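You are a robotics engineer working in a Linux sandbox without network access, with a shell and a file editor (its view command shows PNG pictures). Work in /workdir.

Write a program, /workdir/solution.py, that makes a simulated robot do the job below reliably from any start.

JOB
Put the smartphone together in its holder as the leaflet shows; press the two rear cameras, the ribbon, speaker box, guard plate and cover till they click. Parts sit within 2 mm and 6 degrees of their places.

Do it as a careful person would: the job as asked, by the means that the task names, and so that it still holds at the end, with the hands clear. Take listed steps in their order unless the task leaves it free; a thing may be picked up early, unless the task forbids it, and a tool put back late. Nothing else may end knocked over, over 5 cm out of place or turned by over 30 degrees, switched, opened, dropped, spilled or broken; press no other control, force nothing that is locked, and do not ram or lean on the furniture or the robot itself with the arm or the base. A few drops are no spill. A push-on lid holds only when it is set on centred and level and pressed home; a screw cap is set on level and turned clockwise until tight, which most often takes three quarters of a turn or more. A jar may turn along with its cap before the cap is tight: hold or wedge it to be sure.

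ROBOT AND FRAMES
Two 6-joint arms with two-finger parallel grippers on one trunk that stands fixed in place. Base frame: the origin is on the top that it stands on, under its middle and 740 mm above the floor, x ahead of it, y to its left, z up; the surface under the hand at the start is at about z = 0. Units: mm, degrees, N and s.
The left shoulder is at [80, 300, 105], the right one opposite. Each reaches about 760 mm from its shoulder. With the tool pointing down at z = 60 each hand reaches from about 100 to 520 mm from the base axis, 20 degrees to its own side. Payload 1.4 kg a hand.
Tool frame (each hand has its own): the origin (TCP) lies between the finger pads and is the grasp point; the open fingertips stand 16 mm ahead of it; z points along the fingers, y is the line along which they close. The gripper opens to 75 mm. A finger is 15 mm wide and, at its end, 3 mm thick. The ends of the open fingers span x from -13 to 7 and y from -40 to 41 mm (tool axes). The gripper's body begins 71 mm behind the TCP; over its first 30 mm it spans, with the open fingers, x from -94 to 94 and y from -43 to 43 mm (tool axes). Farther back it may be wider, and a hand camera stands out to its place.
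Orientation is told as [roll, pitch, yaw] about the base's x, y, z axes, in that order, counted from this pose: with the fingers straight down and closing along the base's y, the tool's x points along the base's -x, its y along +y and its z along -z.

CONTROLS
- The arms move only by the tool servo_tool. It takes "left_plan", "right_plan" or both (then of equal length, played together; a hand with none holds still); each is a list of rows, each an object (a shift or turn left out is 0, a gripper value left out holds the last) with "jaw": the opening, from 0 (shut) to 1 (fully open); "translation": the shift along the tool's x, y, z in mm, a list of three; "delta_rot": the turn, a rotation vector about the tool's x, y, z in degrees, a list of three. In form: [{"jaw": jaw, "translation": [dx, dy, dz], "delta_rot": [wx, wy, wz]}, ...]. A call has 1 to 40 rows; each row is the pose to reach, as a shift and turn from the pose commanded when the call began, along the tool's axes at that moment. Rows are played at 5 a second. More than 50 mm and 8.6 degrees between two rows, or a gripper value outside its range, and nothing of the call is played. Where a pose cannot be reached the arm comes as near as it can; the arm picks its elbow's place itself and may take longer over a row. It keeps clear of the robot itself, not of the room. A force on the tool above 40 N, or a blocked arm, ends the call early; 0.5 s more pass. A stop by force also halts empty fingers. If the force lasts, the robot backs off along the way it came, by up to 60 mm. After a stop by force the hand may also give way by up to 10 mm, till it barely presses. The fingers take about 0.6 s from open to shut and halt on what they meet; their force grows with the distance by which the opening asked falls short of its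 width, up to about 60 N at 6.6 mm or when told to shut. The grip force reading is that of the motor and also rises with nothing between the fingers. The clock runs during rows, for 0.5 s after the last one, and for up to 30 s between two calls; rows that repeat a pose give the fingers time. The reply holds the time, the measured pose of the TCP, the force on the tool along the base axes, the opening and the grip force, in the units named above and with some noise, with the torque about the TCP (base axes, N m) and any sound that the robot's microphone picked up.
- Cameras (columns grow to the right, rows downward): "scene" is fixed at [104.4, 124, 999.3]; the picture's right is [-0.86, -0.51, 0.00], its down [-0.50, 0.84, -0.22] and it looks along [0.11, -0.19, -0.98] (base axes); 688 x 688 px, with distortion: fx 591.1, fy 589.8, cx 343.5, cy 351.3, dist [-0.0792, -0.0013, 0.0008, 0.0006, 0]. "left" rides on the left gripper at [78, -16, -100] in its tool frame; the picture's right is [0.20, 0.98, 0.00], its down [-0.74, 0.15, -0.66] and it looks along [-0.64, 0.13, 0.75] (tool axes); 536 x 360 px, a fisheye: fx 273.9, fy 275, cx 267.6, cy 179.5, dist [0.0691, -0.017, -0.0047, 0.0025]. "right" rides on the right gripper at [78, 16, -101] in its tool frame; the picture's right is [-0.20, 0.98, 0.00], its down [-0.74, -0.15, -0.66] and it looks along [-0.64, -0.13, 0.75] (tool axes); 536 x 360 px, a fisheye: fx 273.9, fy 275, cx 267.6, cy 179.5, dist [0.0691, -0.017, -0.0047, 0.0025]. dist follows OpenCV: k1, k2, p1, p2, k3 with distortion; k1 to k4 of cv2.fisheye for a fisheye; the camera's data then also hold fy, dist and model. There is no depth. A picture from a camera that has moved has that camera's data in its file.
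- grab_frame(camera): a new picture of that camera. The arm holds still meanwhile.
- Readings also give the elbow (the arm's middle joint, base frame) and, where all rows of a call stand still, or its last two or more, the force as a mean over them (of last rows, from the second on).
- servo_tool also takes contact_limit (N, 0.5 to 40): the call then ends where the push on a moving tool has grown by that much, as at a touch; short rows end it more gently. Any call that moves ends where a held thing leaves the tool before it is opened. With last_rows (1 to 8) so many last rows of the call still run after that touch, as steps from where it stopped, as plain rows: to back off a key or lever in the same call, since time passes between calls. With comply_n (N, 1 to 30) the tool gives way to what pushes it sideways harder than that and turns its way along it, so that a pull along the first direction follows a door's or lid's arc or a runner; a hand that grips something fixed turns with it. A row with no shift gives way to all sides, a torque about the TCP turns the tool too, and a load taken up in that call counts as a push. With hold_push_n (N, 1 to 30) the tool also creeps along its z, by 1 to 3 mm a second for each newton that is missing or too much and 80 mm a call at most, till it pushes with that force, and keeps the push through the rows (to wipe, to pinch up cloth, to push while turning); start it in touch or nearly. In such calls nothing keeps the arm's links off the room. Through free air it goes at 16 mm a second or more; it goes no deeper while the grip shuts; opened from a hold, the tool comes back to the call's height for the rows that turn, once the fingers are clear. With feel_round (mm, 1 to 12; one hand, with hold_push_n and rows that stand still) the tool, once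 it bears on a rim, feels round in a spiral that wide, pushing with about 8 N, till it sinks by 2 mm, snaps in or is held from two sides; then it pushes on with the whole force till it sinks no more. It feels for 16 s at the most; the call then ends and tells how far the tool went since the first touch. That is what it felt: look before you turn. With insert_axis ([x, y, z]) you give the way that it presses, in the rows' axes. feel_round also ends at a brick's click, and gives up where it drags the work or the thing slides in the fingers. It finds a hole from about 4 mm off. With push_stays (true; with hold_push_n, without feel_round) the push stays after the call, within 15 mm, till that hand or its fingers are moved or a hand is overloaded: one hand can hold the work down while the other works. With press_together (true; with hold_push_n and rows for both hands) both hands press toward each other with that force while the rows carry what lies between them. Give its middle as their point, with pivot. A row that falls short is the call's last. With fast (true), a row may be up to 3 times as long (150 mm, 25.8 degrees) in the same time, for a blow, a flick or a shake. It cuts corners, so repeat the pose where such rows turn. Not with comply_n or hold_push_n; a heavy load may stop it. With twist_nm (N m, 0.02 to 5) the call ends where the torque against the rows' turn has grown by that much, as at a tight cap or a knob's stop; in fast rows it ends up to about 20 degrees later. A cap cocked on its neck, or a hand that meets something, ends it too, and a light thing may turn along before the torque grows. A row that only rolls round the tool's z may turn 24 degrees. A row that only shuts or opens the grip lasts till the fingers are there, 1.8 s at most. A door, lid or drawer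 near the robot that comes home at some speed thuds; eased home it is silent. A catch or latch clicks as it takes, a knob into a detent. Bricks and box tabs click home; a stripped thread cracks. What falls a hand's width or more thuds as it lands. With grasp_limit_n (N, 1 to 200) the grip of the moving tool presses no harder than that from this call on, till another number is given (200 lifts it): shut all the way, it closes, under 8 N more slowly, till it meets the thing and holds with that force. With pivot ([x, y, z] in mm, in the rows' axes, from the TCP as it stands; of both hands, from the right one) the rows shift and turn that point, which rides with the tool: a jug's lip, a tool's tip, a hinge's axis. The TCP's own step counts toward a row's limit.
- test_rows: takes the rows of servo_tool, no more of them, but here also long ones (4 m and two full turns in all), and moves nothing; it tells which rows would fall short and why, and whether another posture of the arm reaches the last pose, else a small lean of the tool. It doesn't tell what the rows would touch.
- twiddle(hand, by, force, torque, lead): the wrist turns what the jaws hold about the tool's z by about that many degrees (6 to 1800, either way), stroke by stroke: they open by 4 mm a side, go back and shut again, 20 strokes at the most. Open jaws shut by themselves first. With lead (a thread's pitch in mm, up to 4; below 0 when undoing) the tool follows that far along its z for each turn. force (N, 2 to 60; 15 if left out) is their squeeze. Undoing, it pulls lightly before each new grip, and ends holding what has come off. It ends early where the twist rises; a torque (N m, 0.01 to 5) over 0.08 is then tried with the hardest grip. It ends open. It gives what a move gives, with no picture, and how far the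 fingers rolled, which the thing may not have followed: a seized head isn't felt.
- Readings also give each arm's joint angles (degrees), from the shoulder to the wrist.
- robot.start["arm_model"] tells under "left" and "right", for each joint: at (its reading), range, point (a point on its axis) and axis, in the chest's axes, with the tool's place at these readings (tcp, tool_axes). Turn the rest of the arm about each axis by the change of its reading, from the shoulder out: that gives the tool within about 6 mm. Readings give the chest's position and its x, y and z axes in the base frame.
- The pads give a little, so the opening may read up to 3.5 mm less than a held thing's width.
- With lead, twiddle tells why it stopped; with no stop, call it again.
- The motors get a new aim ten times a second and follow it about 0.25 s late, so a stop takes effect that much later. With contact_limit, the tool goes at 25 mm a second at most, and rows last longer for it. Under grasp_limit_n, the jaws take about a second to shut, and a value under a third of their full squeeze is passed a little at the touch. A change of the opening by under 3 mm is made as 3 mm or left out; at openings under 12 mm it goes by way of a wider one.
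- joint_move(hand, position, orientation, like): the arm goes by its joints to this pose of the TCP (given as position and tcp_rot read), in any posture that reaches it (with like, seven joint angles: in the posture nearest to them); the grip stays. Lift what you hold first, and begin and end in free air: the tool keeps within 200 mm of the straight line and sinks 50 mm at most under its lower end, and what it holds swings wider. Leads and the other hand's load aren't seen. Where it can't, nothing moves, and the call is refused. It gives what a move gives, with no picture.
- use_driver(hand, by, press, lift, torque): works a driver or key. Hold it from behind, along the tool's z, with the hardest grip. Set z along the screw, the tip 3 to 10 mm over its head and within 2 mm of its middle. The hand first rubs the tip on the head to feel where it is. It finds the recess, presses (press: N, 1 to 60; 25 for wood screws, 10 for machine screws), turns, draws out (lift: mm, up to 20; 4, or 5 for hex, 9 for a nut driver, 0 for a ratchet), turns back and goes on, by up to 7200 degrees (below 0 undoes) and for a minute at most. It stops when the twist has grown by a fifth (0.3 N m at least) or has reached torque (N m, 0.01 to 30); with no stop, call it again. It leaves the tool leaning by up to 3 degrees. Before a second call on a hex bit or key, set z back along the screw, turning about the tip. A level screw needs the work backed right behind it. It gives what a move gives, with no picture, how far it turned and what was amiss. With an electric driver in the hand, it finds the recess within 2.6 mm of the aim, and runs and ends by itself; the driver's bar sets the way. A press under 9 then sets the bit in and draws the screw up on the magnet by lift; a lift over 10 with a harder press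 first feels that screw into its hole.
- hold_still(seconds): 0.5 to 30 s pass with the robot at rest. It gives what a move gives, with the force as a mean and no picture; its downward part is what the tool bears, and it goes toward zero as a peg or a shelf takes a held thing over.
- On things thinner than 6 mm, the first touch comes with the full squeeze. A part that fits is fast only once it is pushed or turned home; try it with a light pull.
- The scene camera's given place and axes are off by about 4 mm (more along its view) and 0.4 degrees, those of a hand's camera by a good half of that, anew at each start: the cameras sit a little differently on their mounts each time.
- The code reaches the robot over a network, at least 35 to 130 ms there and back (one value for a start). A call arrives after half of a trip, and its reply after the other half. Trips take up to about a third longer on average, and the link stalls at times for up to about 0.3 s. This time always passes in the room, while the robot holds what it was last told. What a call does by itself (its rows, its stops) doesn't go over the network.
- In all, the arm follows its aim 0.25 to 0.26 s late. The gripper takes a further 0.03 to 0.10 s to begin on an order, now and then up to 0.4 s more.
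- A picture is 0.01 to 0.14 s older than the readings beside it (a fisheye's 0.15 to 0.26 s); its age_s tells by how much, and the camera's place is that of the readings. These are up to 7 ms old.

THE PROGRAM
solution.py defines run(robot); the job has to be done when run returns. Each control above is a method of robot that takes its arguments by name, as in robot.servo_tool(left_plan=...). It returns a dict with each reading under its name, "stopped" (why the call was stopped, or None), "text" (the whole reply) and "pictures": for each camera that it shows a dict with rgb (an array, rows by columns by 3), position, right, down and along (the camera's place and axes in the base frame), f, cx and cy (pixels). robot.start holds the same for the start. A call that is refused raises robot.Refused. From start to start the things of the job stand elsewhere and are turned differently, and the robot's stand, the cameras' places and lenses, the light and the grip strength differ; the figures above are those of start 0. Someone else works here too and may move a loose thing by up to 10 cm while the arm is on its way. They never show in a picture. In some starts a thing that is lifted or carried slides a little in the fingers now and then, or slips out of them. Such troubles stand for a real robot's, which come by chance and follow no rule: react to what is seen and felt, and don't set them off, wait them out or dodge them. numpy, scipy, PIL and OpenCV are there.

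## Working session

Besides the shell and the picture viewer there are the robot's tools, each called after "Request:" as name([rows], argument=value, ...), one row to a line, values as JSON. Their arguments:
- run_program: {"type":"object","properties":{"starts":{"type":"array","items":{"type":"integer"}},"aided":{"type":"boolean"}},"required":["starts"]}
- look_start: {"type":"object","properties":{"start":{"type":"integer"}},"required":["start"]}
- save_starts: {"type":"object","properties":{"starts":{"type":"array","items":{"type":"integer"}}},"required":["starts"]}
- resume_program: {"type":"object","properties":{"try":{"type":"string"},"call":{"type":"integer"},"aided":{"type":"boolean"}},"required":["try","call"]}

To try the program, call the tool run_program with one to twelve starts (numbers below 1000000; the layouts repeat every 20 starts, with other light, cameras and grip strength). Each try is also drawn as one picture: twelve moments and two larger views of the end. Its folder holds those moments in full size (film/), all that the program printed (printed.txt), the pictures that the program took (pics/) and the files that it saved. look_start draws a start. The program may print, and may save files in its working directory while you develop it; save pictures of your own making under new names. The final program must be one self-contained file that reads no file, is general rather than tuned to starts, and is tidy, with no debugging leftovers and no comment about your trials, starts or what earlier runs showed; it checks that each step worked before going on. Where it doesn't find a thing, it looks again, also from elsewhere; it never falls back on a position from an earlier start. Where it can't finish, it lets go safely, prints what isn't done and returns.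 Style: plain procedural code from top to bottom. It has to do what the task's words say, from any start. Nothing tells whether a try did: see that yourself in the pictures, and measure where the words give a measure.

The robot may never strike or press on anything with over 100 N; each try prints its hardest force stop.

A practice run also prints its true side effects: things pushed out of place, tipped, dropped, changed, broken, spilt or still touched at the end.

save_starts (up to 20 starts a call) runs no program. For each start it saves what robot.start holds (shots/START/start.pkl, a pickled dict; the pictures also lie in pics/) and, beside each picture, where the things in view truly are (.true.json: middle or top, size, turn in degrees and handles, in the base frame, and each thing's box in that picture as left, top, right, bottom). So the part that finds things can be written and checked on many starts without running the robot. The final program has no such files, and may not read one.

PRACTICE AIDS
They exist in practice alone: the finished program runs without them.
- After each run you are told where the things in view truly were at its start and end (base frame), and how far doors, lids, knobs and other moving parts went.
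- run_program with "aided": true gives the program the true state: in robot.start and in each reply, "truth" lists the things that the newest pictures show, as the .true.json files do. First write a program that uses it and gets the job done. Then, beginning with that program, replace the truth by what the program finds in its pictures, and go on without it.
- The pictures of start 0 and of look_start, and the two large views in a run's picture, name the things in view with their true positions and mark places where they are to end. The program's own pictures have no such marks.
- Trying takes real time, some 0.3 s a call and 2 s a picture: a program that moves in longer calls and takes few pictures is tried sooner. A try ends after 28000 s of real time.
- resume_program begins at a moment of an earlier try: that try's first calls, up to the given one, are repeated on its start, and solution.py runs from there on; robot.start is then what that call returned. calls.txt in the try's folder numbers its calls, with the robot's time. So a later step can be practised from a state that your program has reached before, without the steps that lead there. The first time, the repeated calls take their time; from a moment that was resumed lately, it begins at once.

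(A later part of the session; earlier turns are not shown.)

```bash
cd /workdir && cat src/50_moves.py src/60_seeing.py src/65_finding.py
```

```text
# ---------------------------------------------------------------- moves

CRUISE = 66.0  # height of the TCP on its way
RUN_UP = 7.0  # length of the slow descent that ends a move


def raised(T, by):
    return pose((0, 0, by)) @ T


def drawn_to(arm, T, distance):
    way = T[:2, 3] - arm['points'][0, :2]
    return flat(*way * (distance / np.linalg.norm(way) - 1)) @ T


def within_reach(arm, goal):
    """Joint angles for `goal`, or for the nearest pose that lies more in the middle of the reach and is turned less."""
    distance = from_foot(arm, goal)
    for shift in range(0, 200, 6):
        q = inverse(arm, drawn_to(arm, goal, distance + shift * np.sign(300 - distance)))
        if q is not None:
            q[5] = np.clip(q[5], arm['limits'][5, 0] + 3, arm['limits'][5, 1] - 3)
        if leeway(arm, q) > 2:
            return q
    return arm['joints']


def route(arm, goal):
    """Stops on the way to `goal`: up to cruising height, round the arm's own foot and down, unless it is close by."""
    way = gap_to(goal, arm['pose'])
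    if np.linalg.norm(way[:2]) < 8 + 0.5 * abs(way[2]) and np.linalg.norm(way[3:]) < 10:
        return []
    ends = []
    for T in (arm['pose'], goal):
        above = raised(T, max(0, CRUISE - T[2, 3]))
        ends.append([above] * int(T[2, 3] < CRUISE - 8) + [drawn_to(arm, above, 215)] * int(from_foot(arm, T) < 195))
    return [within_reach(arm, T) for T in ends[0] + ends[1][::-1]]


def travel(arm, goal, gap=None):
    aims = glide(arm, route(arm, goal) + [within_reach(arm, goal)])
    play(arm, aims + aims[-1:] * 2, gap)


def rise(arm, height, gap=None):
    """Lift the tool straight up."""
    aims = glide(arm, [within_reach(arm, raised(arm['pose'], height))], max(2.0, height / 5))
    play(arm, aims + aims[-1:], gap)


def jaws(arm, gap, rows=3, **options):
    play(arm, [arm['joints']] * rows, gap, **options)


def run_up(arm, q):
    """A joint motion that brings the fingertips straight down to q, and in which every joint turns."""
    J = forward(arm, q)[1][:3]
    options = []
    for elbow in (-1.2, 1.2):
        turn = np.array([1.0, 0, elbow, 0, 0, 1.0])
        turn[[1, 3, 4]] = np.linalg.solve(J[:, [1, 3, 4]], (0, 0, -RUN_UP) - J @ turn)
        options.append(turn)
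    return max(options, key=lambda turn: min(abs(turn[[1, 3]])))


def leaning_to(arm, goal):
    """Joint angles for `goal`, with the hand leaning a little about the fingertips if a joint is at its limit."""
    tip = apply(goal, (0, 0, TIP))
    axis = np.cross((0, 0, 1), tip - arm['points'][0])
    for angle in sorted(range(-7, 8), key=abs):
        q = inverse(arm, pose(tip, axis * angle / np.linalg.norm(axis)) @ pose(-tip) @ goal)
        if leeway(arm, q) > 2:
            return q
    raise Mishap('out of reach')


def settle(arm, goal, gap=None, learn=0.7):
    """Come down on `goal` slowly and with all joints turning the same way each time, so friction and play repeat."""
    q = leaning_to(arm, goal)
    turn = run_up(arm, q)
    lead, trail = np.sign(turn) * friction(arm, q), arm['trail'][np.sign(turn[2])]
    ramp = [q - turn - lead + trail] * 2 + [q - turn * t + lead + trail for t in (1.15, 0.92, 0.69, 0.46, 0.23, 0, 0)]
    stops = route(arm, raised(goal, RUN_UP)) + [q - turn] * int(np.linalg.norm(gap_to(goal, arm['pose'])[:3]) > 6)
    play(arm, glide(arm, stops) + ramp, gap)
    trail += learn * np.clip(q - arm['joints'], -1, 1)


def lean(arm, force):
    """Joint offsets with which the fingertips push with `force` (N along the base's axes)."""
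    torque = np.degrees(forward(arm, arm['joints'])[1][:3].T @ force) / 1000
    return torque / STIFFNESS + np.sign(torque) * friction(arm, arm['joints']) * (0, 1, 1, 0, 0, 0)


def ease(arm, aim, rows=4, **options):
    """Shift the aim slowly to `aim` and stay there a moment."""
    play(arm, list(np.linspace(arm['aim'], aim, rows + 1)[1:]) + [aim] * 2, **options)


def back_off(arm):
    """After a mishap, bring the hand up into free air."""
    if not arm['parked']:
        try:
            rise(arm, max(CRUISE + 5 - arm['pose'][2, 3], 5))
            reset_aim(arm, within_reach(arm, arm['pose']))
        except (Mishap, Gone):
            pass


def park(arm):
    """Draw the hand in and swing it out to its own side, clear of the other arm and of the scene camera's view."""
    if not arm['parked']:
        x, y = arm['points'][0, :2]
        heading = np.degrees(np.arctan2(arm['pose'][1, 3] - y, arm['pose'][0, 3] - x))
        drawn_in, aside = (flat(x, y, 0, angle) @ flat(210, 0, 130) @ DOWN for angle in (heading, np.sign(y) * 55))
        play(arm, glide(arm, route(arm, drawn_in) + [within_reach(arm, drawn_in), within_reach(arm, aside)]))
        reset_aim(arm, within_reach(arm, aside))
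        arm['parked'] = True


def clear_way(arms, arm):
    for other in arms:
        if other is not arm:
            park(other)


# ---------------------------------------------------------------- keeping track of things
# things[name] is (what it lies on or the side of the hand that holds it, its pose there). What stands on the table
# has no entry; each arm keeps its own pose for it in arm['sees'], since the two arms' readings err differently.


def where(arm, name):
    if name == arm['side']:
        return arm['pose']
    if name not in arm['things']:
        return arm['sees'][name]
    parent, T = arm['things'][name]
    return where(arm, parent) @ T


def lineage(arm, name):
    return [name] + (lineage(arm, arm['things'][name][0]) if name in arm['things'] else [])


def put(arm, name, T, parent=None):
    """Record that `name` was seen at pose T, on `parent` or where it was before."""
    if parent is None and name not in arm['things']:
        arm['sees'][name] = T
    else:
        parent = parent or arm['things'][name][0]
        arm['things'][name] = (parent, inv(where(arm, parent)) @ T)


def held_by(arm):
    return next((name for name, (parent, _) in arm['things'].items() if parent == arm['side']), None)


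def hand_bodies(arm):
    T = inv(arm['mount'])
    return [(FINGERS[side], T @ pose((0, side * arm['gap'] / 2, 0))) for side in (-1, 1)] + [(PALM, T)]


def view_of(picture, camera, blockers=()):
    return {'lens': picture, 'image': picture['rgb'].astype(np.float32), 'camera': camera, 'blockers': list(blockers)}


def look(arm):
    reply = arm['robot'].grab_frame(camera=arm['side'])
    arm['clicks'] += clicked(reply)
    arm['view'] = view_of(reply['pictures'][arm['side']], arm['pose'] @ arm['mount'], hand_bodies(arm))
    return arm['view']


def find_fingers(arm, picture):
    """Set the camera's place on the hand from where the open fingers stand in its picture."""
    motion, share = fit([view_of(picture, np.eye(4))], hand_bodies(arm), [0, 1, 2], inv(arm['mount']),
                        np.array([3, 3, 3, 0.25, 0.25, 0.25]), 20)
    if share > 0.6:
        arm['mount'] = arm['mount'] @ inv(motion)
    return share


def track(arm, views, name, station, spread, reach=3.0, pivot=None):
    """Fit `name`, with all that lies on it, to pictures of `station`. Returns its pose and the share confirmed."""
    names = [n for n in SHAPES if lineage(arm, n)[-1] in (station, arm['side'])]
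    movers = [k for k, n in enumerate(names) if name in lineage(arm, n)]
    motion, share = fit(views, [(SHAPES[n], where(arm, n)) for n in names], movers,
                        where(arm, name) if pivot is None else pivot, np.array(spread, float), reach)
    return motion @ where(arm, name), share


def likeness(arm, view, name):
    """From -1 to 1: how much more the picture looks as it would with a part where it is thought to be than without."""
    station, size, to_camera = lineage(arm, name)[-1], abs(SHAPES[name]['points']).max(0), inv(view['camera'])
    step = max(0.5, size[0] / 30)
    X = apply(to_camera @ where(arm, name), ground_grid(size[:2] + 8, step) + (0, 0, size[2] / 2))
    at = project(view['lens'], X)
    seen, inside, misses = hues(sample(view['image'], at)), in_picture(view, at), []
    for without in (None, name):
        bodies = [(body, to_camera @ where(arm, station) @ T) for body, T in group(arm, station, without)]
        drawn = cast(X / np.linalg.norm(X, axis=2, keepdims=True), bodies + view['blockers'])[0][..., :3]
        misses.append((seen - hues(cv2.GaussianBlur(drawn ** GAMMA, (0, 0), 0.5 / step) ** (1 / GAMMA)))[inside])
    if not inside.any():
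        return 0.0
    weight = np.linalg.norm(misses[0] - misses[1], axis=1)
    errors = [weight @ np.linalg.norm(miss - np.median(miss, axis=0), axis=1) for miss in misses]
    return (errors[1] - errors[0]) / (sum(errors) + 1e-6)


def sight(arm, view, station, doubt):
    """Update the pose of a station from a picture; `doubt` (mm) is how far it may have seemed to move."""
    pivot = pose(apply(arm['pose'], (0, 0, TIP)))
    for wider in [doubt] + [more for more in (12, 25) if more > doubt]:
        T, share = track(arm, [view], station, station, [wider] * 3 + [wider / 3] * 3, min(2.5 * wider + 1, 45), pivot)
        if share > 0.5:
            put(arm, station, T)
            break
    return share


def observe(arm, base, doubt):
    """Take a picture and update the pose of the station that `base` belongs to. Raises Gone if it is gone."""
    view, station = look(arm), lineage(arm, base)[-1]
    if sight(arm, view, station, doubt) <= 0.5:
        raise Gone(station)
    if station == 'holder':
        put(arm, 'frame', track(arm, [view], 'frame', station, (0.15, 0.15, 0.01, 0.01, 0.01, 0.15))[0])
    return view


def first_things():
    things = {name: (rest, flat(*place)) for name, (rest, place, _) in ON_REST.items()}
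    return {**things, 'frame': ('holder', np.eye(4))}


def on_station(arm, name):
    """The pose of a thing in the axes of its station."""
    parent, T = arm['things'].get(name, (None, np.eye(4)))
    return on_station(arm, parent) @ T if parent else T


def group(arm, station, without=None):
    """The bodies of a station, posed about its origin."""
    return [(SHAPES[n], on_station(arm, n)) for n in SHAPES if lineage(arm, n)[-1] == station and without not in lineage(arm, n)]


def height_over(bodies, points):
    """How high points stand over the bodies below them, or over the table."""
    eye = pose((0, 0, -1e5))
    X = apply(eye, points)
    distance = np.linalg.norm(X, axis=1)
    depth = cast(X / distance[:, None], [(body, eye @ T) for body, T in bodies])[1]
    return np.minimum(depth - distance, points[:, 2])


def headroom(bodies, tool, gaps, margin=0.5):
    """Height of the fingers over the bodies, with the tool at a pose among them and any of these openings."""
    points = [(x, side * (gap / 2 + y), TIP - up)
              for up in (0, 1, 2, 4, 7) for gap in gaps for side in (-1, 1)
              for x in np.linspace(-3.8 - 1.16 * up - margin, 6.5 + margin, 14 + 2 * up)
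              for y in np.linspace(-margin, 2.7 + 0.2 * up + margin, 6)]
    return height_over(bodies, apply(tool, points)).min()


def confirm(arm, views, name, spread, reach):
    """Update the pose of a part from pictures. Raises Gone if it isn't there."""
    T, share = track(arm, views, name, lineage(arm, name)[-1], spread, reach)
    put(arm, name, T)
    like = np.mean([likeness(arm, view, name) for view in views])
    if share + min(like, 3 * like - 0.1) < 0.6:
        raise Gone(name)
    return share, like


def examine(arm, name, spread, reach=4):
    """Look at a part from two sides and update its pose."""
    first = observe(arm, name, 5)
    seen_from = inv(where(arm, arm['things'][name][0])) @ first['camera']
    above = flat(*where(arm, name)[:3, 3] + (0, 0, 30 + TIP), yaw_of(arm['pose'] @ DOWN))
    travel(arm, max((above @ flat(0, 0, 0, turn) @ DOWN for turn in (-70, 70)), key=lambda T: leeway(arm, inverse(arm, T))))
    second = observe(arm, name, 8)
    first['camera'] = where(arm, arm['things'][name][0]) @ seen_from
    return confirm(arm, [first, second], name, spread, reach)


# ---------------------------------------------------------------- finding things

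TABLE = flat(300, -100), (250, 550)  # middle and half sides of the part of the table that the arms can reach
STATIONS = ('small rest', 'holder', 'rear cover', 'large rest')
ROUND = ('coin motor', 'finger reader')


def upright(T):
    return flat(T[0, 3], T[1, 3], 0, yaw_of(T))


def overlook(arms, spot, height):
    """Hold a hand over a spot of the table, or as near to it as it gets. Returns that arm and its picture."""
    arm = min(arms, key=lambda arm: from_foot(arm, flat(*spot[:2])) + 200 * arm['parked'] - 2000 * bool(held_by(arm)))
    clear_way(arms, arm)
    x, y = arm['points'][0, :2]
    above = flat(*spot[:2], height, np.degrees(np.arctan2(spot[1] - y, spot[0] - x))) @ DOWN
    travel(arm, drawn_to(arm, above, np.clip(from_foot(arm, above) + 15, 200, 420)), None if held_by(arm) else FULL_GAP)
    return arm, look(arm)


def spot_station(arms, station, spot, half):
    """Look for a station within `half` mm of a spot and, if it is there, tell both arms its pose."""
    arm, view = overlook(arms, spot, 115)
    best = 0.65, None
    for T in search(view, group(arm, station), flat(*spot[:2]), (half, half), 2):
        for turned in (T, T @ flat(0, 0, 0, 180)):
            trial = {**arm, 'sees': {station: turned}}
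            share, seen = sight(trial, view, station, 12), trial['sees'][station]
            if share > best[0] and tilt_of(seen) < 25 and abs(seen[2, 3]) < 40:
                best = share, seen
    if best[1] is not None:
        for each in arms:
            each['sees'][station] = best[1] if each is arm else upright(best[1])
    return best[1] is not None


def lying_pose(bodies, name, T):
    """How a part comes to lie on the bodies when it is let down from the pose T."""
    points = SHAPES[name]['points']
    half, low = abs(points[:, :2]).max(0) - 0.7, points[:, 2].min()
    sole = np.array([(x, y, 0) for x in np.linspace(-1, 1, 11) for y in np.linspace(-1, 1, 11)]) * np.r_[half, 0]
    ground = 50 - height_over(bodies, apply(upright(T), sole) + (0, 0, 50))
    z, dx, dy = linprog((1, 0, 0), -np.c_[np.ones(len(sole)), sole[:, :2]], -ground, bounds=[(0, 50), (-1, 1), (-1, 1)]).x
    return upright(T) @ pose((0, 0, z - low), np.degrees(np.arctan((dy, -dx, 0))))


def spot_part(arms, name, spot, half):
    """Look for a loose part within `half` mm of a spot and, if it is there, record how it lies and near what."""
    arm, view = overlook(arms, spot, 80)
    things, eye, heading = arm['things'], view['camera'][:3, 3], yaw_of(arm['sees'][name])

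    def apart(station, point):
        outside = abs(apply(inv(where(arm, station)), point)[:2]) - abs(SHAPES[station]['points'][:, :2]).max(0)
        return np.linalg.norm(np.maximum(outside, 0))

    near = [s for s in STATIONS if s not in things and apart(s, np.r_[spot[:2], 0]) < half + 70]
    near = sorted((s for s in near if sight(arm, view, s, 12) > 0.5), key=lambda s: apart(s, np.r_[spot[:2], 0]))
    if not near:
        return False
    area = where(arm, near[0]) @ flat(*apply(inv(where(arm, near[0])), np.r_[spot[:2], 0])[:2])
    best = 0.75, None, None
    for T in (T for ground in (WOOD, GREY, DIM) for T in search(view, [(SHAPES[name], np.eye(4))], area, (half, half), 4, ground)):
        station = min(near, key=lambda s: apart(s, T[:3, 3]))
        bodies, to_station = group(arm, station), inv(where(arm, station))
        ray = apply(to_station, np.linspace(T[:3, 3], eye, 400)[:60])
        point = ray[np.flatnonzero(np.r_[True, height_over(bodies, ray[1:]) < 0])[-1]]
        for yaw in [heading] if name in ROUND else yaw_of(T) + np.array([0, 90, 180, 270]):
            lying = lying_pose(bodies, name, flat(*point, yaw + yaw_of(to_station)))
            if any(np.linalg.norm(gap_to(lying, other)[:2]) < 4 and lying[2, 3] > other[2, 3]
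                   for body, other in bodies if abs(body['points']).max() < 8):
                continue
            trial = {**arm, 'things': {**things, name: (station, lying)}}
            seen, share = track(trial, [view], name, station, (2, 2, 0.7, 3, 3, 6), 7)
            put(trial, name, seen)
            merit = share + likeness(trial, view, name) - abs(wrap(yaw_of(seen) - heading)) / 1200 if share > 0.35 else 0
            if merit > best[0]:
                best = merit, station, seen
    if best[1] is None:
        return False
    put(arm, name, best[2], best[1])
    try:
        travel(arm, flat(*best[2][:3, 3] + (0, 0, 30 + TIP), yaw_of(arm['pose'] @ DOWN)) @ DOWN)
        examine(arm, name, (1, 1, 0.5, 2, 2, 4))
    except Gone:
        del things[name]
        return False
    return True


def places_to_look(arms, name):
    """Spots at which to look for a thing, and how far round them: where it was last seen, where the scene camera
    seems to show it, and then all over the table."""
    last = arms[0]['sees'].get(name)
    if last is not None:
        yield last[:3, 3], 130 if name in STATIONS else 70
    if name not in STATIONS:
        yield apply(where(arms[0], ON_REST[name][0]), ON_REST[name][1]), 70
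        for angle in np.radians((0, 90, 180, 270)):
            yield last[:2, 3] + 75 * np.array([np.cos(angle), np.sin(angle)]), 70
    if abs(SHAPES[name]['points']).max() > 20:
        for arm in arms:
            park(arm)
        picture = arms[0]['robot'].grab_frame(camera='scene')['pictures']['scene']
        for T in search(view_of(picture, camera_pose(picture)), group(arms[0], name), *TABLE, 3):
            yield T[:3, 3], 60
    step = 200 if name in STATIONS else 120
    spots = [(x, y) for x in range(180, 450, step) for y in range(-560, 480, step)]
    for spot in sorted(spots, key=lambda spot: np.linalg.norm(spot - (TABLE[0] if last is None else last)[:2, 3])):
        yield spot, 0.65 * step


def find(arms, name):
    """Find a station, or a part that has gone astray. False if it is nowhere to be seen."""
    for spot, half in places_to_look(arms, name):
        if (spot_station if name in STATIONS else spot_part)(arms, name, spot, half):
            for arm in arms if name not in STATIONS else ():
                del arm['sees'][name]
            return True
    return False


def lose(arms, name):
    """Record that a thing is no longer where it was thought to be."""
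    last = upright(where(min(arms, key=lambda arm: arm['parked']), name))
    arms[0]['things'].pop(name, None)
    for arm in arms:
        arm['sees'][name] = last
```

```bash
cd /workdir && cat src/70_placing.py src/80_planning.py src/90_job.py
```

```text
# ---------------------------------------------------------------- fine positioning


def miss_of(arm, base, target):
    """Shift and turn from the fingertips to where they are when the tool is at `target`, a pose on thing `base`."""
    tip = pose((0, 0, TIP))
    return gap_to(where(arm, base) @ target @ tip, arm['pose'] @ tip)


def stray(miss, size, unit=1.0):
    """How far a shift and turn (x, y, degrees) take the corners of a rectangle with half sides `size`, counted in
    a unit that may differ between x and y."""
    return ((abs(miss[..., :2]) + np.radians(abs(miss[..., 2:])) * np.array(size)[::-1]) / unit).max(-1)


def trim(arm, base, target, within, size, tries=7):
    """Step the wrist's joints, while friction holds the others, until the tips are over `target`. True if they are."""
    rest, axes = arm['joints'].copy(), flat(0, 0, 0, yaw_of(where(arm, base)))[:3, :3].T
    lead = np.sign(run_up(arm, rest)) * friction(arm, rest)
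    J = axes @ forward(arm, rest)[1][[0, 1, 5], 3:]
    scatter, kicks = arm['chance'].normal(size=(200, 3)) * 0.11, np.zeros(6)
    for attempt in range(tries + 1):
        miss = axes @ miss_of(arm, base, target)[[0, 1, 5]]
        if stray(miss, size, within) < 1:
            return True
        if attempt == tries or np.linalg.norm(miss[:2]) > 3:
            return False
        options, weights = [], np.r_[np.min(within) / within * np.ones(2), np.radians(max(size) + 3)]
        for joints in ([0], [1], [2], [0, 1], [0, 2], [1, 2], [0, 1, 2]):
            turn = np.linalg.lstsq(J[:, joints] * weights[:, None], miss * weights, rcond=None)[0]
            left = stray(miss - (turn + scatter[:, joints]) @ J[:, joints].T, size, within)
            options.append((np.mean(left < 1) - 0.03 * left.mean() - abs(turn).max() / 20, np.array(joints) + 3, turn))
        _, joints, turn = max(options, key=lambda option: option[0])
        rest[joints] += turn / np.clip(kicks[joints], 1, 3)
        kicks[joints] += 1
        push = lead * np.isin(range(6), joints)
        play(arm, [rest - arm['chance'].uniform(1.8, 2.8, 6) * push] * 2 + [rest + push] * 3)
        observe(arm, base, 2)


def approach(arm, base, target, gap=None):
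    """Come to 12 mm over `target`, a pose on `base`, looking on the way, and return the picture from there."""
    goal = where(arm, base) @ target
    if np.linalg.norm(gap_to(goal, arm['pose'])[:2]) > 15 or np.linalg.norm(gap_to(goal, arm['pose'])[3:]) > 10:
        travel(arm, raised(goal, max(38, CRUISE - goal[2, 3])), gap)
        observe(arm, base, 12)
    settle(arm, where(arm, base) @ raised(target, 12), gap)
    return observe(arm, base, 5)


def bring(arm, base, target, within, size, band):
    """Bring the tool to `target`, a pose on `base`, to `within` mm sideways and `band` mm in height."""
    for attempt in range(10):
        settle(arm, where(arm, base) @ target, None, 0.35)
        observe(arm, base, 3)
        miss, slack = miss_of(arm, base, target), 1 + attempt / 10
        if abs(miss[2]) < band * slack and np.linalg.norm(miss[:2]) < 2 and trim(arm, base, target, within * slack, size):
            return
    raise Mishap('the hand did not come to its place')


def touch_down(arm, base, target, within):
    """Set the fingertips lightly on a surface, at which the tool has the pose `target` on `base`."""
    for _ in range(4):
        settle(arm, where(arm, base) @ raised(target, -0.3), None, 0)
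        observe(arm, base, 3)
        miss = miss_of(arm, base, target)
        if np.linalg.norm(miss[:2]) < within and miss[2] > -2:
            return


# ---------------------------------------------------------------- choosing arm and grip

# The parts in the leaflet's order: what each sits on and where; its width between jaws that close along its x and
# along its y; how high over its underside the fingertips end; the least height from which it is let go; and the spot
# at which it is pressed if it must click.
PARTS = {
    'coin motor': ('frame', (58, 24.2, FLOOR), (10, 10), 0.5, 4, None),
    'selfie camera': ('frame', (-64.8, 8.6, FLOOR), (8, 8), 0.8, 4, None),
    'ear speaker': ('frame', (-64.8, -6.7, FLOOR), (8, 14), 0.8, 4, None),
    'socket board': ('frame', (57.9, -7.4, FLOOR), (23.7, 47), -1.1, 4, None),
    'motherboard': ('frame', (-43.4, -0.2, FLOOR), (31.7, None), -0.8, 4, None),
    'small camera': ('frame', (-47.5, 23.2, FLOOR), (10, 10), 2.0, 4, (0, 0, 6.6)),
    'large camera': ('frame', (-62.3, 23.2, FLOOR), (12.8, 12.8), 2.5, 4, (0, 0, 7.2)),
    'pouch battery': ('frame', (9.5, 0, FLOOR), (68.6, 55.6), 1.0, 3.5, None),
    'link ribbon': ('frame', (8.5, -19.9, 14.5), (None, 11.1), -2.0, 4.5, (0, 0, 1.4)),
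    'guard plate': ('frame', (-54, -7.8, 14.4), (31.7, 45.4), -1.3, 3.7, (0, 0.5, 2.3)),
    'speaker box': ('frame', (58, 9.5, 14.2), (23.7, 42.9), -0.7, 3.9, (0, 0, 1.75)),
    'finger reader': ('guard plate', (4, 8, 1.1), (12.4, 12.4), 0.1, 2.5, None),
    'rear cover': ('frame', (0, 0, 11.2), (None, 68.9), 2.0, 6.3, (0, 0, 6.8)),
}
PARTS = {name: {'base': base, 'seat': flat(*seat), 'widths': widths, 'tips': tips, 'drop': drop, 'spot': spot}
         for name, (base, seat, widths, tips, drop, spot) in PARTS.items()}
# Where along its length a long part may be held. The ribbon is too thin to hold but by its plugs.
GRIP_OFFSETS = {'rear cover': (0, -20, 20, -35, 35, -50, 50), 'link ribbon': (-42, 42)}


def grips_of(name):
    """The ways to hold a part: the tool's pose on it, the width between the jaws, and how awkward that is."""
    part, grips = PARTS[name], []
    for pitch, offset, yaw in product((0, 12, -12, 24, 32), GRIP_OFFSETS.get(name, (0,)), (0, 90, 180, 270)):
        # The boards are best taken where their chips reach to the edge, the ribbon so that the camera sees it.
        across = {'socket board': 6, 'motherboard': -3}.get(name, 0) * (yaw % 180 == 90)
        awkward = {'socket board': not across, 'link ribbon': 3 * ((offset > 0) == (yaw == 180)) - 2}.get(name, 0)
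        point, width = flat(offset, across, part['tips'], yaw), part['widths'][yaw % 180 == 0]
        if width:
            grips.append({'point': point, 'tool': point @ DOWN @ pose(turn=(0, pitch, 0)) @ pose((-2, 0, -TIP)), 'width': width,
                          'opening': min(width + 16, FULL_GAP), 'touch': False, 'key': (name, yaw, offset, pitch),
                          'cost': abs(offset) / 20 + abs(pitch) / 6 + awkward})
    return grips


def fitted_grips(arm, name):
    """The ways to hold a part where it lies now: the fingers go no deeper than what lies round it lets them."""
    if name not in arm['things'] or name in ON_REST and np.linalg.norm(gap_to(on_station(arm, name), flat(*ON_REST[name][1]))[:3]) < 3:
        return grips_of(name)
    bodies, T, grips = group(arm, lineage(arm, name)[-1], name), on_station(arm, name), []
    for grip in grips_of(name):
        opening = min(grip['width'] + 5, FULL_GAP)
        room = headroom(bodies, T @ grip['tool'], (grip['width'], opening))
        lift = 0.5 - room if room < 1.5 else 0
        if lift + PARTS[name]['tips'] < SHAPES[name]['points'][:, 2].max() - 0.8:
            grips.append({**grip, 'tool': raised(grip['tool'], lift), 'opening': opening, 'touch': room < 1.5,
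                          'cost': grip['cost'] + 2 * max(0, lift)})
    return grips


def strain(arm, base, target):
    """How hard it is for the arm to work at `target`, a pose on `base`; infinite where it can't."""
    T = upright(where(arm, lineage(arm, base)[-1])) @ on_station(arm, base) @ target
    other_foot = arm['points'][0, :2] * (1, -1)
    if from_foot(arm, T) > 540 or np.linalg.norm(T[:2, 3] - other_foot) < 190:
        return np.inf
    spare = min(leeway(arm, inverse(arm, raised(T, height))) for height in (0, 12))
    return np.inf if spare < -2 else (12 / (spare - 2) if spare > 3 else 24 - 4 * spare) + (from_foot(arm, T) / 400) ** 2


def drop_height(arm, name, base, tool, width):
    """How high over its seat a part is let go: clear of the catches, and with the fingers clear of all around."""
    room = headroom(group(arm, 'holder', name), on_station(arm, base) @ tool, (width, min(width + 4, FULL_GAP)))
    return max(2.0 if base == 'holder' else PARTS[name]['drop'], 1.4 - room)


def takings(arms, name, failed):
    """The arms and grips that can take a part from where it lies, or the one that holds it, each with its cost."""
    options = [(0.0, arm, arm['grip']) for arm in arms if held_by(arm) == name]
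    options = options or [(strain(arm, name, grip['tool']) + grip['cost'] + 0.3 * arm['parked'], arm, grip)
                          for grip in fitted_grips(arms[0], name) for arm in arms]
    options = [(cost + 2 * failed.count((arm['side'], grip['key'])), arm, grip) for cost, arm, grip in options]
    return sorted((option for option in options if option[0] < np.inf), key=lambda option: option[0])


def best_way(options, name, base, seat):
    """Of the ways to take a part, the one that best brings it to the pose `seat` on `base`: cost, arm and grip."""
    best = np.inf, None, None
    for cost, arm, grip in options:
        if cost < best[0]:
            cost += strain(arm, base, seat @ grip['tool'])
        if cost < best[0]:
            cost += drop_height(arm, name, base, seat @ grip['tool'], grip['width']) / 2
        if cost < best[0]:
            best = cost, arm, grip
    return best


def free_spots(arm, name):
    """Poses on the table beside the holder, in the holder's axes, where a part can lie with room for the fingers."""
    others = [(station, abs(SHAPES[station]['points']).max(0)[:2] + 14) for station in STATIONS if station != name]
    for spot in (flat(x, y, 0, yaw) for x in (0, -70, 70) for y in (-125, 125) for yaw in range(0, 360, 30)):
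        T = where(arm, 'holder') @ spot
        outline = apply(T, SHAPES[name]['points'])
        if np.linalg.norm(T[:2, 3]) > 150 and not any(
                (abs(apply(inv(where(arm, station)), outline)[:, :2]) < half).all(1).any() for station, half in others):
            yield raised(spot, -SHAPES[name]['points'][:, 2].min())


def plan(arms, name, failed):
    """Arm, grip, and the pose on a thing that a part goes to next: its seat or, where no hand can turn it far
    enough in one go, a spot on the table from which it is taken anew. None if no hand can get at it."""
    part, options = PARTS[name], takings(arms, name, failed)
    cost, arm, grip = best_way(options, name, part['base'], part['seat'])
    stuck = sum(failed.count((each['side'], each['grip']['key'])) for each in arms if held_by(each))
    best = cost + 5 * max(0, stuck - 1), arm, grip, part['base'], part['seat']
    detour = 2 if part['tips'] > 0 else 7  # thin parts are hard to take from the table
    for spot in free_spots(arms[0], name) if best[0] > 10 + detour else ():
        cost, arm, grip = best_way(options, name, 'holder', spot)
        cost += detour
        if cost + 4 < best[0]:
            later = [{**each, 'things': {**each['things'], name: ('holder', spot)}} for each in arms]
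            cost += best_way(takings(later, name, []), name, part['base'], part['seat'])[0]
            if cost < best[0]:
                best = cost, arm, grip, 'holder', spot
    return best[1:] if best[0] < np.inf else None


def best_press(arms, name, spot):
    """The arm and the tool's pose on a part with which it is best pressed at a spot."""
    options = []
    for arm in arms:
        for yaw in range(0, 360, 45):
            tool = flat(*spot, yaw) @ DOWN @ pose((-1.35, 0, -TIP))
            turn = np.linalg.norm(gap_to(where(arm, name) @ tool, arm['pose'])[3:])
            room = headroom(group(arm, 'holder', name), on_station(arm, name) @ tool, (0,), 1)
            options.append((strain(arm, name, tool) + 2 * arm['parked'] + turn / 120 + 3 * max(0, 1 - room), arm, tool))
    return min(options, key=lambda option: option[0])[1:]


# ---------------------------------------------------------------- the job


def offset_of(arm, name):
    """Shift and turn of a part from its seat."""
    part = PARTS[name]
    return gap_to(inv(where(arm, part['base']) @ part['seat']) @ where(arm, name), np.eye(4))


def follow_held(arm):
    """Update the pose of the held part, which may ride up, tip or slide between the jaws, from the last picture."""
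    name = held_by(arm)
    put(arm, name, arm['pose'] @ arm['grip']['taken'])
    pivot, tipping = where(arm, name) @ arm['grip']['point'], 1 if name == 'link ribbon' else 3
    T, share = track(arm, [arm['view']], name, 'holder', (0.2, 0.15, 1.0, 1, tipping, 0.5), 4, pivot)
    slid, slid_share = track(arm, [arm['view']], name, 'holder', (2.5, 0.15, 1.0, 1, 4, 1), 12, pivot)
    put(arm, name, slid if slid_share > max(share + 0.15, 0.5) else T)
    return max(share, slid_share)


def pick(arm, name, grip):
    """Take a part from where it lies and lift it a little."""
    view, things = approach(arm, name, grip['tool'], grip['opening']), arm['things']
    if name in things:
        before = things[name]
        confirm(arm, [view], name, (1, 1, 0.01, 0.01, 0.01, 3), 6)
        # A small part's own outline tells its place less exactly than that of the whole rest does.
        if name in ROUND and np.linalg.norm(gap_to(things[name][1], before[1])[:2]) < 0.7:
            things[name] = before
    if grip['touch']:
        touch_down(arm, name, raised(grip['tool'], -0.7), 1.2)
    else:
        across = 0.25 if grip['width'] < 15 else 0.6
        bring(arm, name, grip['tool'], np.array((across, 1.0) if grip['key'][1] % 180 else (1.0, across)), (5, 5), 0.5)
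    play(arm, [arm['aim' if grip['touch'] else 'joints']] * 8, grip['width'] - 2.5, grasp_limit_n=15)
    for _ in range(5):
        if arm['gap'] > grip['width'] - 2.2 and arm['squeeze'] < 7:
            order(arm, 'hold_still', seconds=1.5)
    TRACE('  grasp gap', arm['gap'], arm['squeeze'], (look(arm) and truth(name)) if 'truth' in LAST else '')
    if not gripping(arm, grip['width']):
        jaws(arm, grip['opening'])
        raise Gone(name)
    # The jaws centre the part between them and turn it square.
    error = gap_to(inv(arm['pose']) @ where(arm, name) @ grip['tool'], np.eye(4))
    arm['grip'] = {**grip, 'from': arm['pose'], 'taken': pose(error[:3] * (1, 0, 1), error[3:] * (0, 1, 0)) @ inv(grip['tool'])}
    things[name] = arm['side'], arm['grip']['taken']
    rise(arm, 14)


def place(arm, name, base, seat):
    """Bring the held part to just over the pose `seat` on `base` and let it go."""
    width, size = arm['grip']['width'], abs(SHAPES[name]['points'] - arm['grip']['tool'][:3, 3]).max(0)[:2]
    approach(arm, base, seat @ inv(arm['things'][name][1]))
    follow_held(arm)
    for _ in range(3):
        tool = seat @ inv(arm['things'][name][1])
        target = raised(tool, drop_height(arm, name, base, tool, width))
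        bring(arm, base, target, 3 if base == 'holder' else 0.5 if name in GRIP_OFFSETS else 0.3, size, 0.6)
        follow_held(arm)
        if np.linalg.norm(gap_to(tool @ arm['things'][name][1], seat)[:2]) < 0.8:
            break
    jaws(arm, min(width + 4, FULL_GAP), 4)
    arm['things'][name] = base, raised(seat, 1.3 if base != 'holder' and PARTS[name]['spot'] else 0)


def check(arm, name):
    """Draw the hand back from a part and see how it lies."""
    rise(arm, 12)
    jaws(arm, FULL_GAP)
    examine(arm, name, (1, 1, 0.25 if PARTS[name]['spot'] else 0.1, 0.5, 0.5, 3))


def press(arms, name):
    """Press on a part with the shut fingertips, harder and harder, until it clicks."""
    arm, tool = best_press(arms, name, PARTS[name]['spot'])
    clear_way(arms, arm)
    approach(arm, name, raised(tool, -4), 0)
    touch_down(arm, name, tool, 1.5)
    rest, clicks = arm['joints'], arm['clicks']
    for force in (10, 16, 22, 28, 34):
        ease(arm, rest + lean(arm, (0, 0, -force)))
        if arm['clicks'] > clicks:
            break
    ease(arm, rest)
    if arm['clicks'] > clicks:
        put(arm, name, where(arm, name) @ pose((0, 0, -offset_of(arm, name)[2])))
        rise(arm, 12)
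    else:
        check(arm, name)


def nudge(arms, name):
    """Set a finger on a part that has caught on the rim of its seat, and draw it in."""
    offset, points = offset_of(arms[0], name), SHAPES[name]['points']
    top = 50 - height_over([(SHAPES[name], np.eye(4))], np.array([(x, y, 50.0) for x in (-2, 0, 2) for y in (-2, 0, 2)])).min()
    arm, tool = best_press(arms, name, (0, 0, top))
    clear_way(arms, arm)
    approach(arm, name, raised(tool, -4), 0)
    touch_down(arm, name, tool, 1.5)
    way = -where(arm, 'frame')[:3, :3] @ np.r_[offset[:2], 0] / max(np.linalg.norm(offset[:2]), 0.3)
    rest = arm['joints']
    ease(arm, rest + lean(arm, (0, 0, -1.5)))
    ease(arm, rest + lean(arm, 3 * way - (0, 0, 1.5)) - np.r_[np.zeros(5), offset[5] * np.sign(forward(arm, rest)[1][5, 5])], 8)
    ease(arm, arm['joints'])
    seat = where(arm, PARTS[name]['base']) @ PARTS[name]['seat']
    put(arm, name, seat @ pose(offset[:3] * (0.3, 0.3, bool(PARTS[name]['spot']))))
    check(arm, name)


def install(arms, name):
    """Bring a part from wherever it lies to its seat, and press it home if it must click. True once that is so."""
    part, things, clicks = PARTS[name], arms[0]['things'], sum(arm['clicks'] for arm in arms)
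    size, missing, tried, nudges, presses = abs(SHAPES[name]['points']).max(0)[:2], [], [], 0, 0
    for _ in range(24):
        try:
            while missing:
                if not find(arms, missing[-1]):
                    return False
                missing.pop()
            offset = offset_of(arms[0], name)[[0, 1, 5]] if lineage(arms[0], name)[-1] == 'holder' else np.full(3, np.inf)
            off = max(stray(offset, size), abs(offset[2]) / 6)
            clicked_home = sum(arm['clicks'] for arm in arms) > clicks and off < 3
            if clicked_home if part['spot'] else off < (1.1 if nudges else 0.8):
                things[name] = part['base'], inv(where(arms[0], part['base'])) @ where(arms[0], name)
                return True
            if part['spot'] and off < 1.5 and presses <= nudges:
                press(arms, name)
                presses += 1
            elif off < 3 and nudges < 2:
                nudges += 1
                nudge(arms, name)
            else:
                way = plan(arms, name, tried)
                if way is None:
                    return False
                arm, grip, base, seat = way
                tried.append((arm['side'], grip['key']))
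                clear_way(arms, arm)
                if not held_by(arm):
                    pick(arm, name, grip)
                place(arm, name, base, seat)
                nudges = presses = 0
                check(arm, name)
        except (Gone, Mishap) as trouble:
            if isinstance(trouble, Gone):
                lose(arms, trouble.args[0])
                missing.append(trouble.args[0])
            for arm in arms:
                back_off(arm)
    return False


def survey(arms):
    """Find the hand cameras' places on the hands, and the stations on the table. True if all were found."""
    for _ in range(3):
        try:
            for arm in arms:
                park(arm)
                if find_fingers(arm, look(arm)['lens']) < 0.6:
                    find_fingers(arm, arm['robot'].start['pictures'][arm['side']])
            if all(station in arms[0]['sees'] or find(arms, station) for station in STATIONS):
                return True
        except Mishap:
            for arm in arms:
                back_off(arm)
    return False


def stand_down(arm):
    """Put back a part that the hand still holds, and draw the hand away."""
    for _ in range(3):
        try:
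            if held_by(arm):
                settle(arm, raised(arm['grip']['from'], 2))
                jaws(arm, arm['grip']['opening'])
                del arm['things'][held_by(arm)]
            return park(arm)
        except (Gone, Mishap):
            back_off(arm)


def run(robot):
    things, to_do = first_things(), list(PARTS)
    arms = [make_arm(robot, side, things) for side in ('left', 'right')]
    if survey(arms):
        while to_do and install(arms, to_do[0]):
            to_do.pop(0)
    for arm in arms:
        stand_down(arm)
    print('Not in place: ' + ', '.join(to_do) if to_do else 'The phone is put together.')
```

```bash
cd /workdir && cat dev/harness.py dev/spies.py
```

```text
# ================================================================ dev harness
import pickle, time, traceback
np.set_printoptions(suppress=True, linewidth=200, precision=2)
LOG = []; T0 = time.time(); LAST = {'n': 0}; OUT = open('trace.txt', 'w')
def say(*a): print('[%d]' % (LAST['n'] + LAST.get('base', 0)), *a, file=OUT, flush=True)
class Spy:
    def __init__(s, r): s.r = r; s.start = r.start; s.Refused = r.Refused; s.n = 0
    def __getattr__(s, k):
        f = getattr(s.r, k)
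        def g(**kw):
            rep = f(**kw); s.n += 1; LAST['n'] = s.n
            if rep.get('truth'): LAST['truth'] = {**LAST.get('truth', {}), **{t['name']: t for t in rep['truth']}}
            if k != 'grab_frame':
                LAST['rep'] = rep
                LOG.append(dict(kind='call', n=s.n + LAST.get('base', 0), name=k, kw=kw, rep={a: b for a, b in rep.items() if a not in ('pictures', 'truth')}))
            extra = [l for l in rep['text'].split('\n') if l and not l.startswith(('time_s', 'left_', 'right_', 'chest', 'left joints', 'right joints', 'taken'))]
            if extra: say('   >>', ' | '.join(extra)[:200])
            return rep
        return g
_look = look
def look(arm):
    [freeze(l, True) for l in [l for l in LOG if l['kind'] == 'view'][-1:]]
    v = _look(arm); pic = {**v['lens'], 'rgb': cv2.imencode('.png', v['lens']['rgb'])[1]} if False else v['lens']
    LOG.append(dict(kind='view', n=LAST['n'] + LAST.get('base', 0), side=arm['side'], pic={k: x for k, x in pic.items() if k != 'rgb'}, jpg=cv2.imencode('.jpg', pic['rgb'], [1, 97, cv2.IMWRITE_JPEG_SAMPLING_FACTOR, 0x111111])[1], tag=LAST.get('tag'), arm=arm))
    freeze(LOG[-1])
    return v
def freeze(l, late=False):
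    if 'arm' not in l: return
    a = l['arm']
    if not late:
        l.update(pose=a['pose'].copy(), mount=a['mount'].copy(), gap=a['gap'], aim=a['aim'].copy(), joints=a['joints'].copy(), before=(dict(a['things']), dict(a['sees'])), truth=LAST.get('truth'))
    else:
        l.update(after=(dict(a['things']), dict(a['sees']))); del l['arm']
def thaw(): [freeze(l, True) for l in [l for l in LOG if l['kind'] == 'view'][-1:]]
def dump():
    thaw()
    pickle.dump(LOG, open('log.pkl', 'wb')); print('real s', round(time.time() - T0), 'cpu', round(time.process_time()), 'calls', LAST.get('n'), 'sim', LAST['rep']['time_s'])
def checkpoint(arms):
    pickle.dump([{k: v for k, v in a.items() if k not in ('robot', 'view')} for a in arms], open('state_%d.pkl' % (LAST['n'] + LAST.get('base', 0)), 'wb'))
def restore(robot, run, n):
    import glob
    arms = pickle.load(open(glob.glob('/workdir/runs/%s*/state_%d.pkl' % (run, n))[0], 'rb')); LAST['base'] = n
    for a in arms: a['robot'] = robot
    return arms
def show(T): return np.r_[T[:3, 3], turn_of(T)].round(2)
def truth(name):
    t = LAST.get('truth', {}).get(name); f = LAST.get('truth', {}).get('smartphone frame')
    return '' if t is None else 'TRUE tilt %s z %s yaw %s' % (t.get('tilt'), t.get('foot_top_z'), t['yaw'] - (f['yaw'] if f else 0))
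def spy(fname, before=None, after=None):
    if fname not in globals(): return
    f = globals()[fname]
    def g(*a, **k):
        if before: before(*a, **k)
        try: r = f(*a, **k)
        except (Mishap, Gone) as e:
            if not getattr(e, 'told', False): say('  !!', fname, repr(e)); e.told = True
            raise
        if after: after(r, *a, **k)
        return r
    globals()[fname] = g
spy('play', before=lambda *a, **k: thaw())
spy('install', before=lambda arms, name: (LAST.update(tag=name), say('==', name), checkpoint(arms)), after=lambda r, arms, name: r or say('FAILED', name))
spy('plan', after=lambda r, arms, name, failed: say('  NO PLAN') if r is None else say('  plan', r[0]['side'], r[1]['key'][1:], r[2], 'touch' * int(r[1]['touch'])))
spy('find_fingers', after=lambda r, arm, pic: r < 0.8 and say('fingers %.2f' % r))
spy('spot_station', after=lambda r, arms, st, spot, half: say('spot', st, np.round(spot), r and show(arms[0]['sees'][st])))
spy('spot_part', after=lambda r, arms, st, spot, half: say('spot', st, np.round(spot), r and (arms[0]['things'][st][0], show(arms[0]['things'][st][1]), show(where(arms[0], st))), LAST.get('truth', {}).get(st)))
spy('sight', after=lambda r, arm, view, st, doubt: r < 0.62 and 'spot_station' not in [f.name for f in traceback.extract_stack()] and say('   sight', st, doubt, '%.2f' % r))
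spy('bring', before=lambda *a: LAST.update(b0=LAST['n']), after=lambda r, arm, base, target, *a: say('  brought', miss_of(arm, base, target), 'calls', LAST['n'] - LAST['b0']))
spy('touch_down', before=lambda *a: LAST.update(b0=LAST['n']), after=lambda r, arm, base, target, *a: say('  touched', miss_of(arm, base, target), 'calls', LAST['n'] - LAST['b0']))
spy('follow_held', after=lambda r, arm, *a: say('  held %.2f' % r, show(inv(arm['grip']['taken']) @ arm['things'][held_by(arm)][1]), 'gap', arm['gap'], truth(held_by(arm))))
spy('confirm', after=lambda r, arm, views, name, *a: say('  examined %.2f %.2f' % r, offset_of(arm, name), truth(name)) if len(views) > 1 else say('  onrest %.2f %.2f' % r, show(inv(flat(*ON_REST.get(name, (0, (0, 0)))[1])) @ on_station(arm, name))[[0, 1, 5]]))
TRACE = say
spy('press', before=lambda *a: say('  press'))
spy('nudge', before=lambda *a: say('  NUDGE'))
spy('lose', before=lambda arms, name: (say('  LOST', name), checkpoint(arms)))
spy('observe'); spy('settle'); spy('pick'); spy('place'); spy('find')
_run = run
def run(robot):
    try: (experiment if 'experiment' in globals() else _run)(Spy(robot))
    finally: dump()
```

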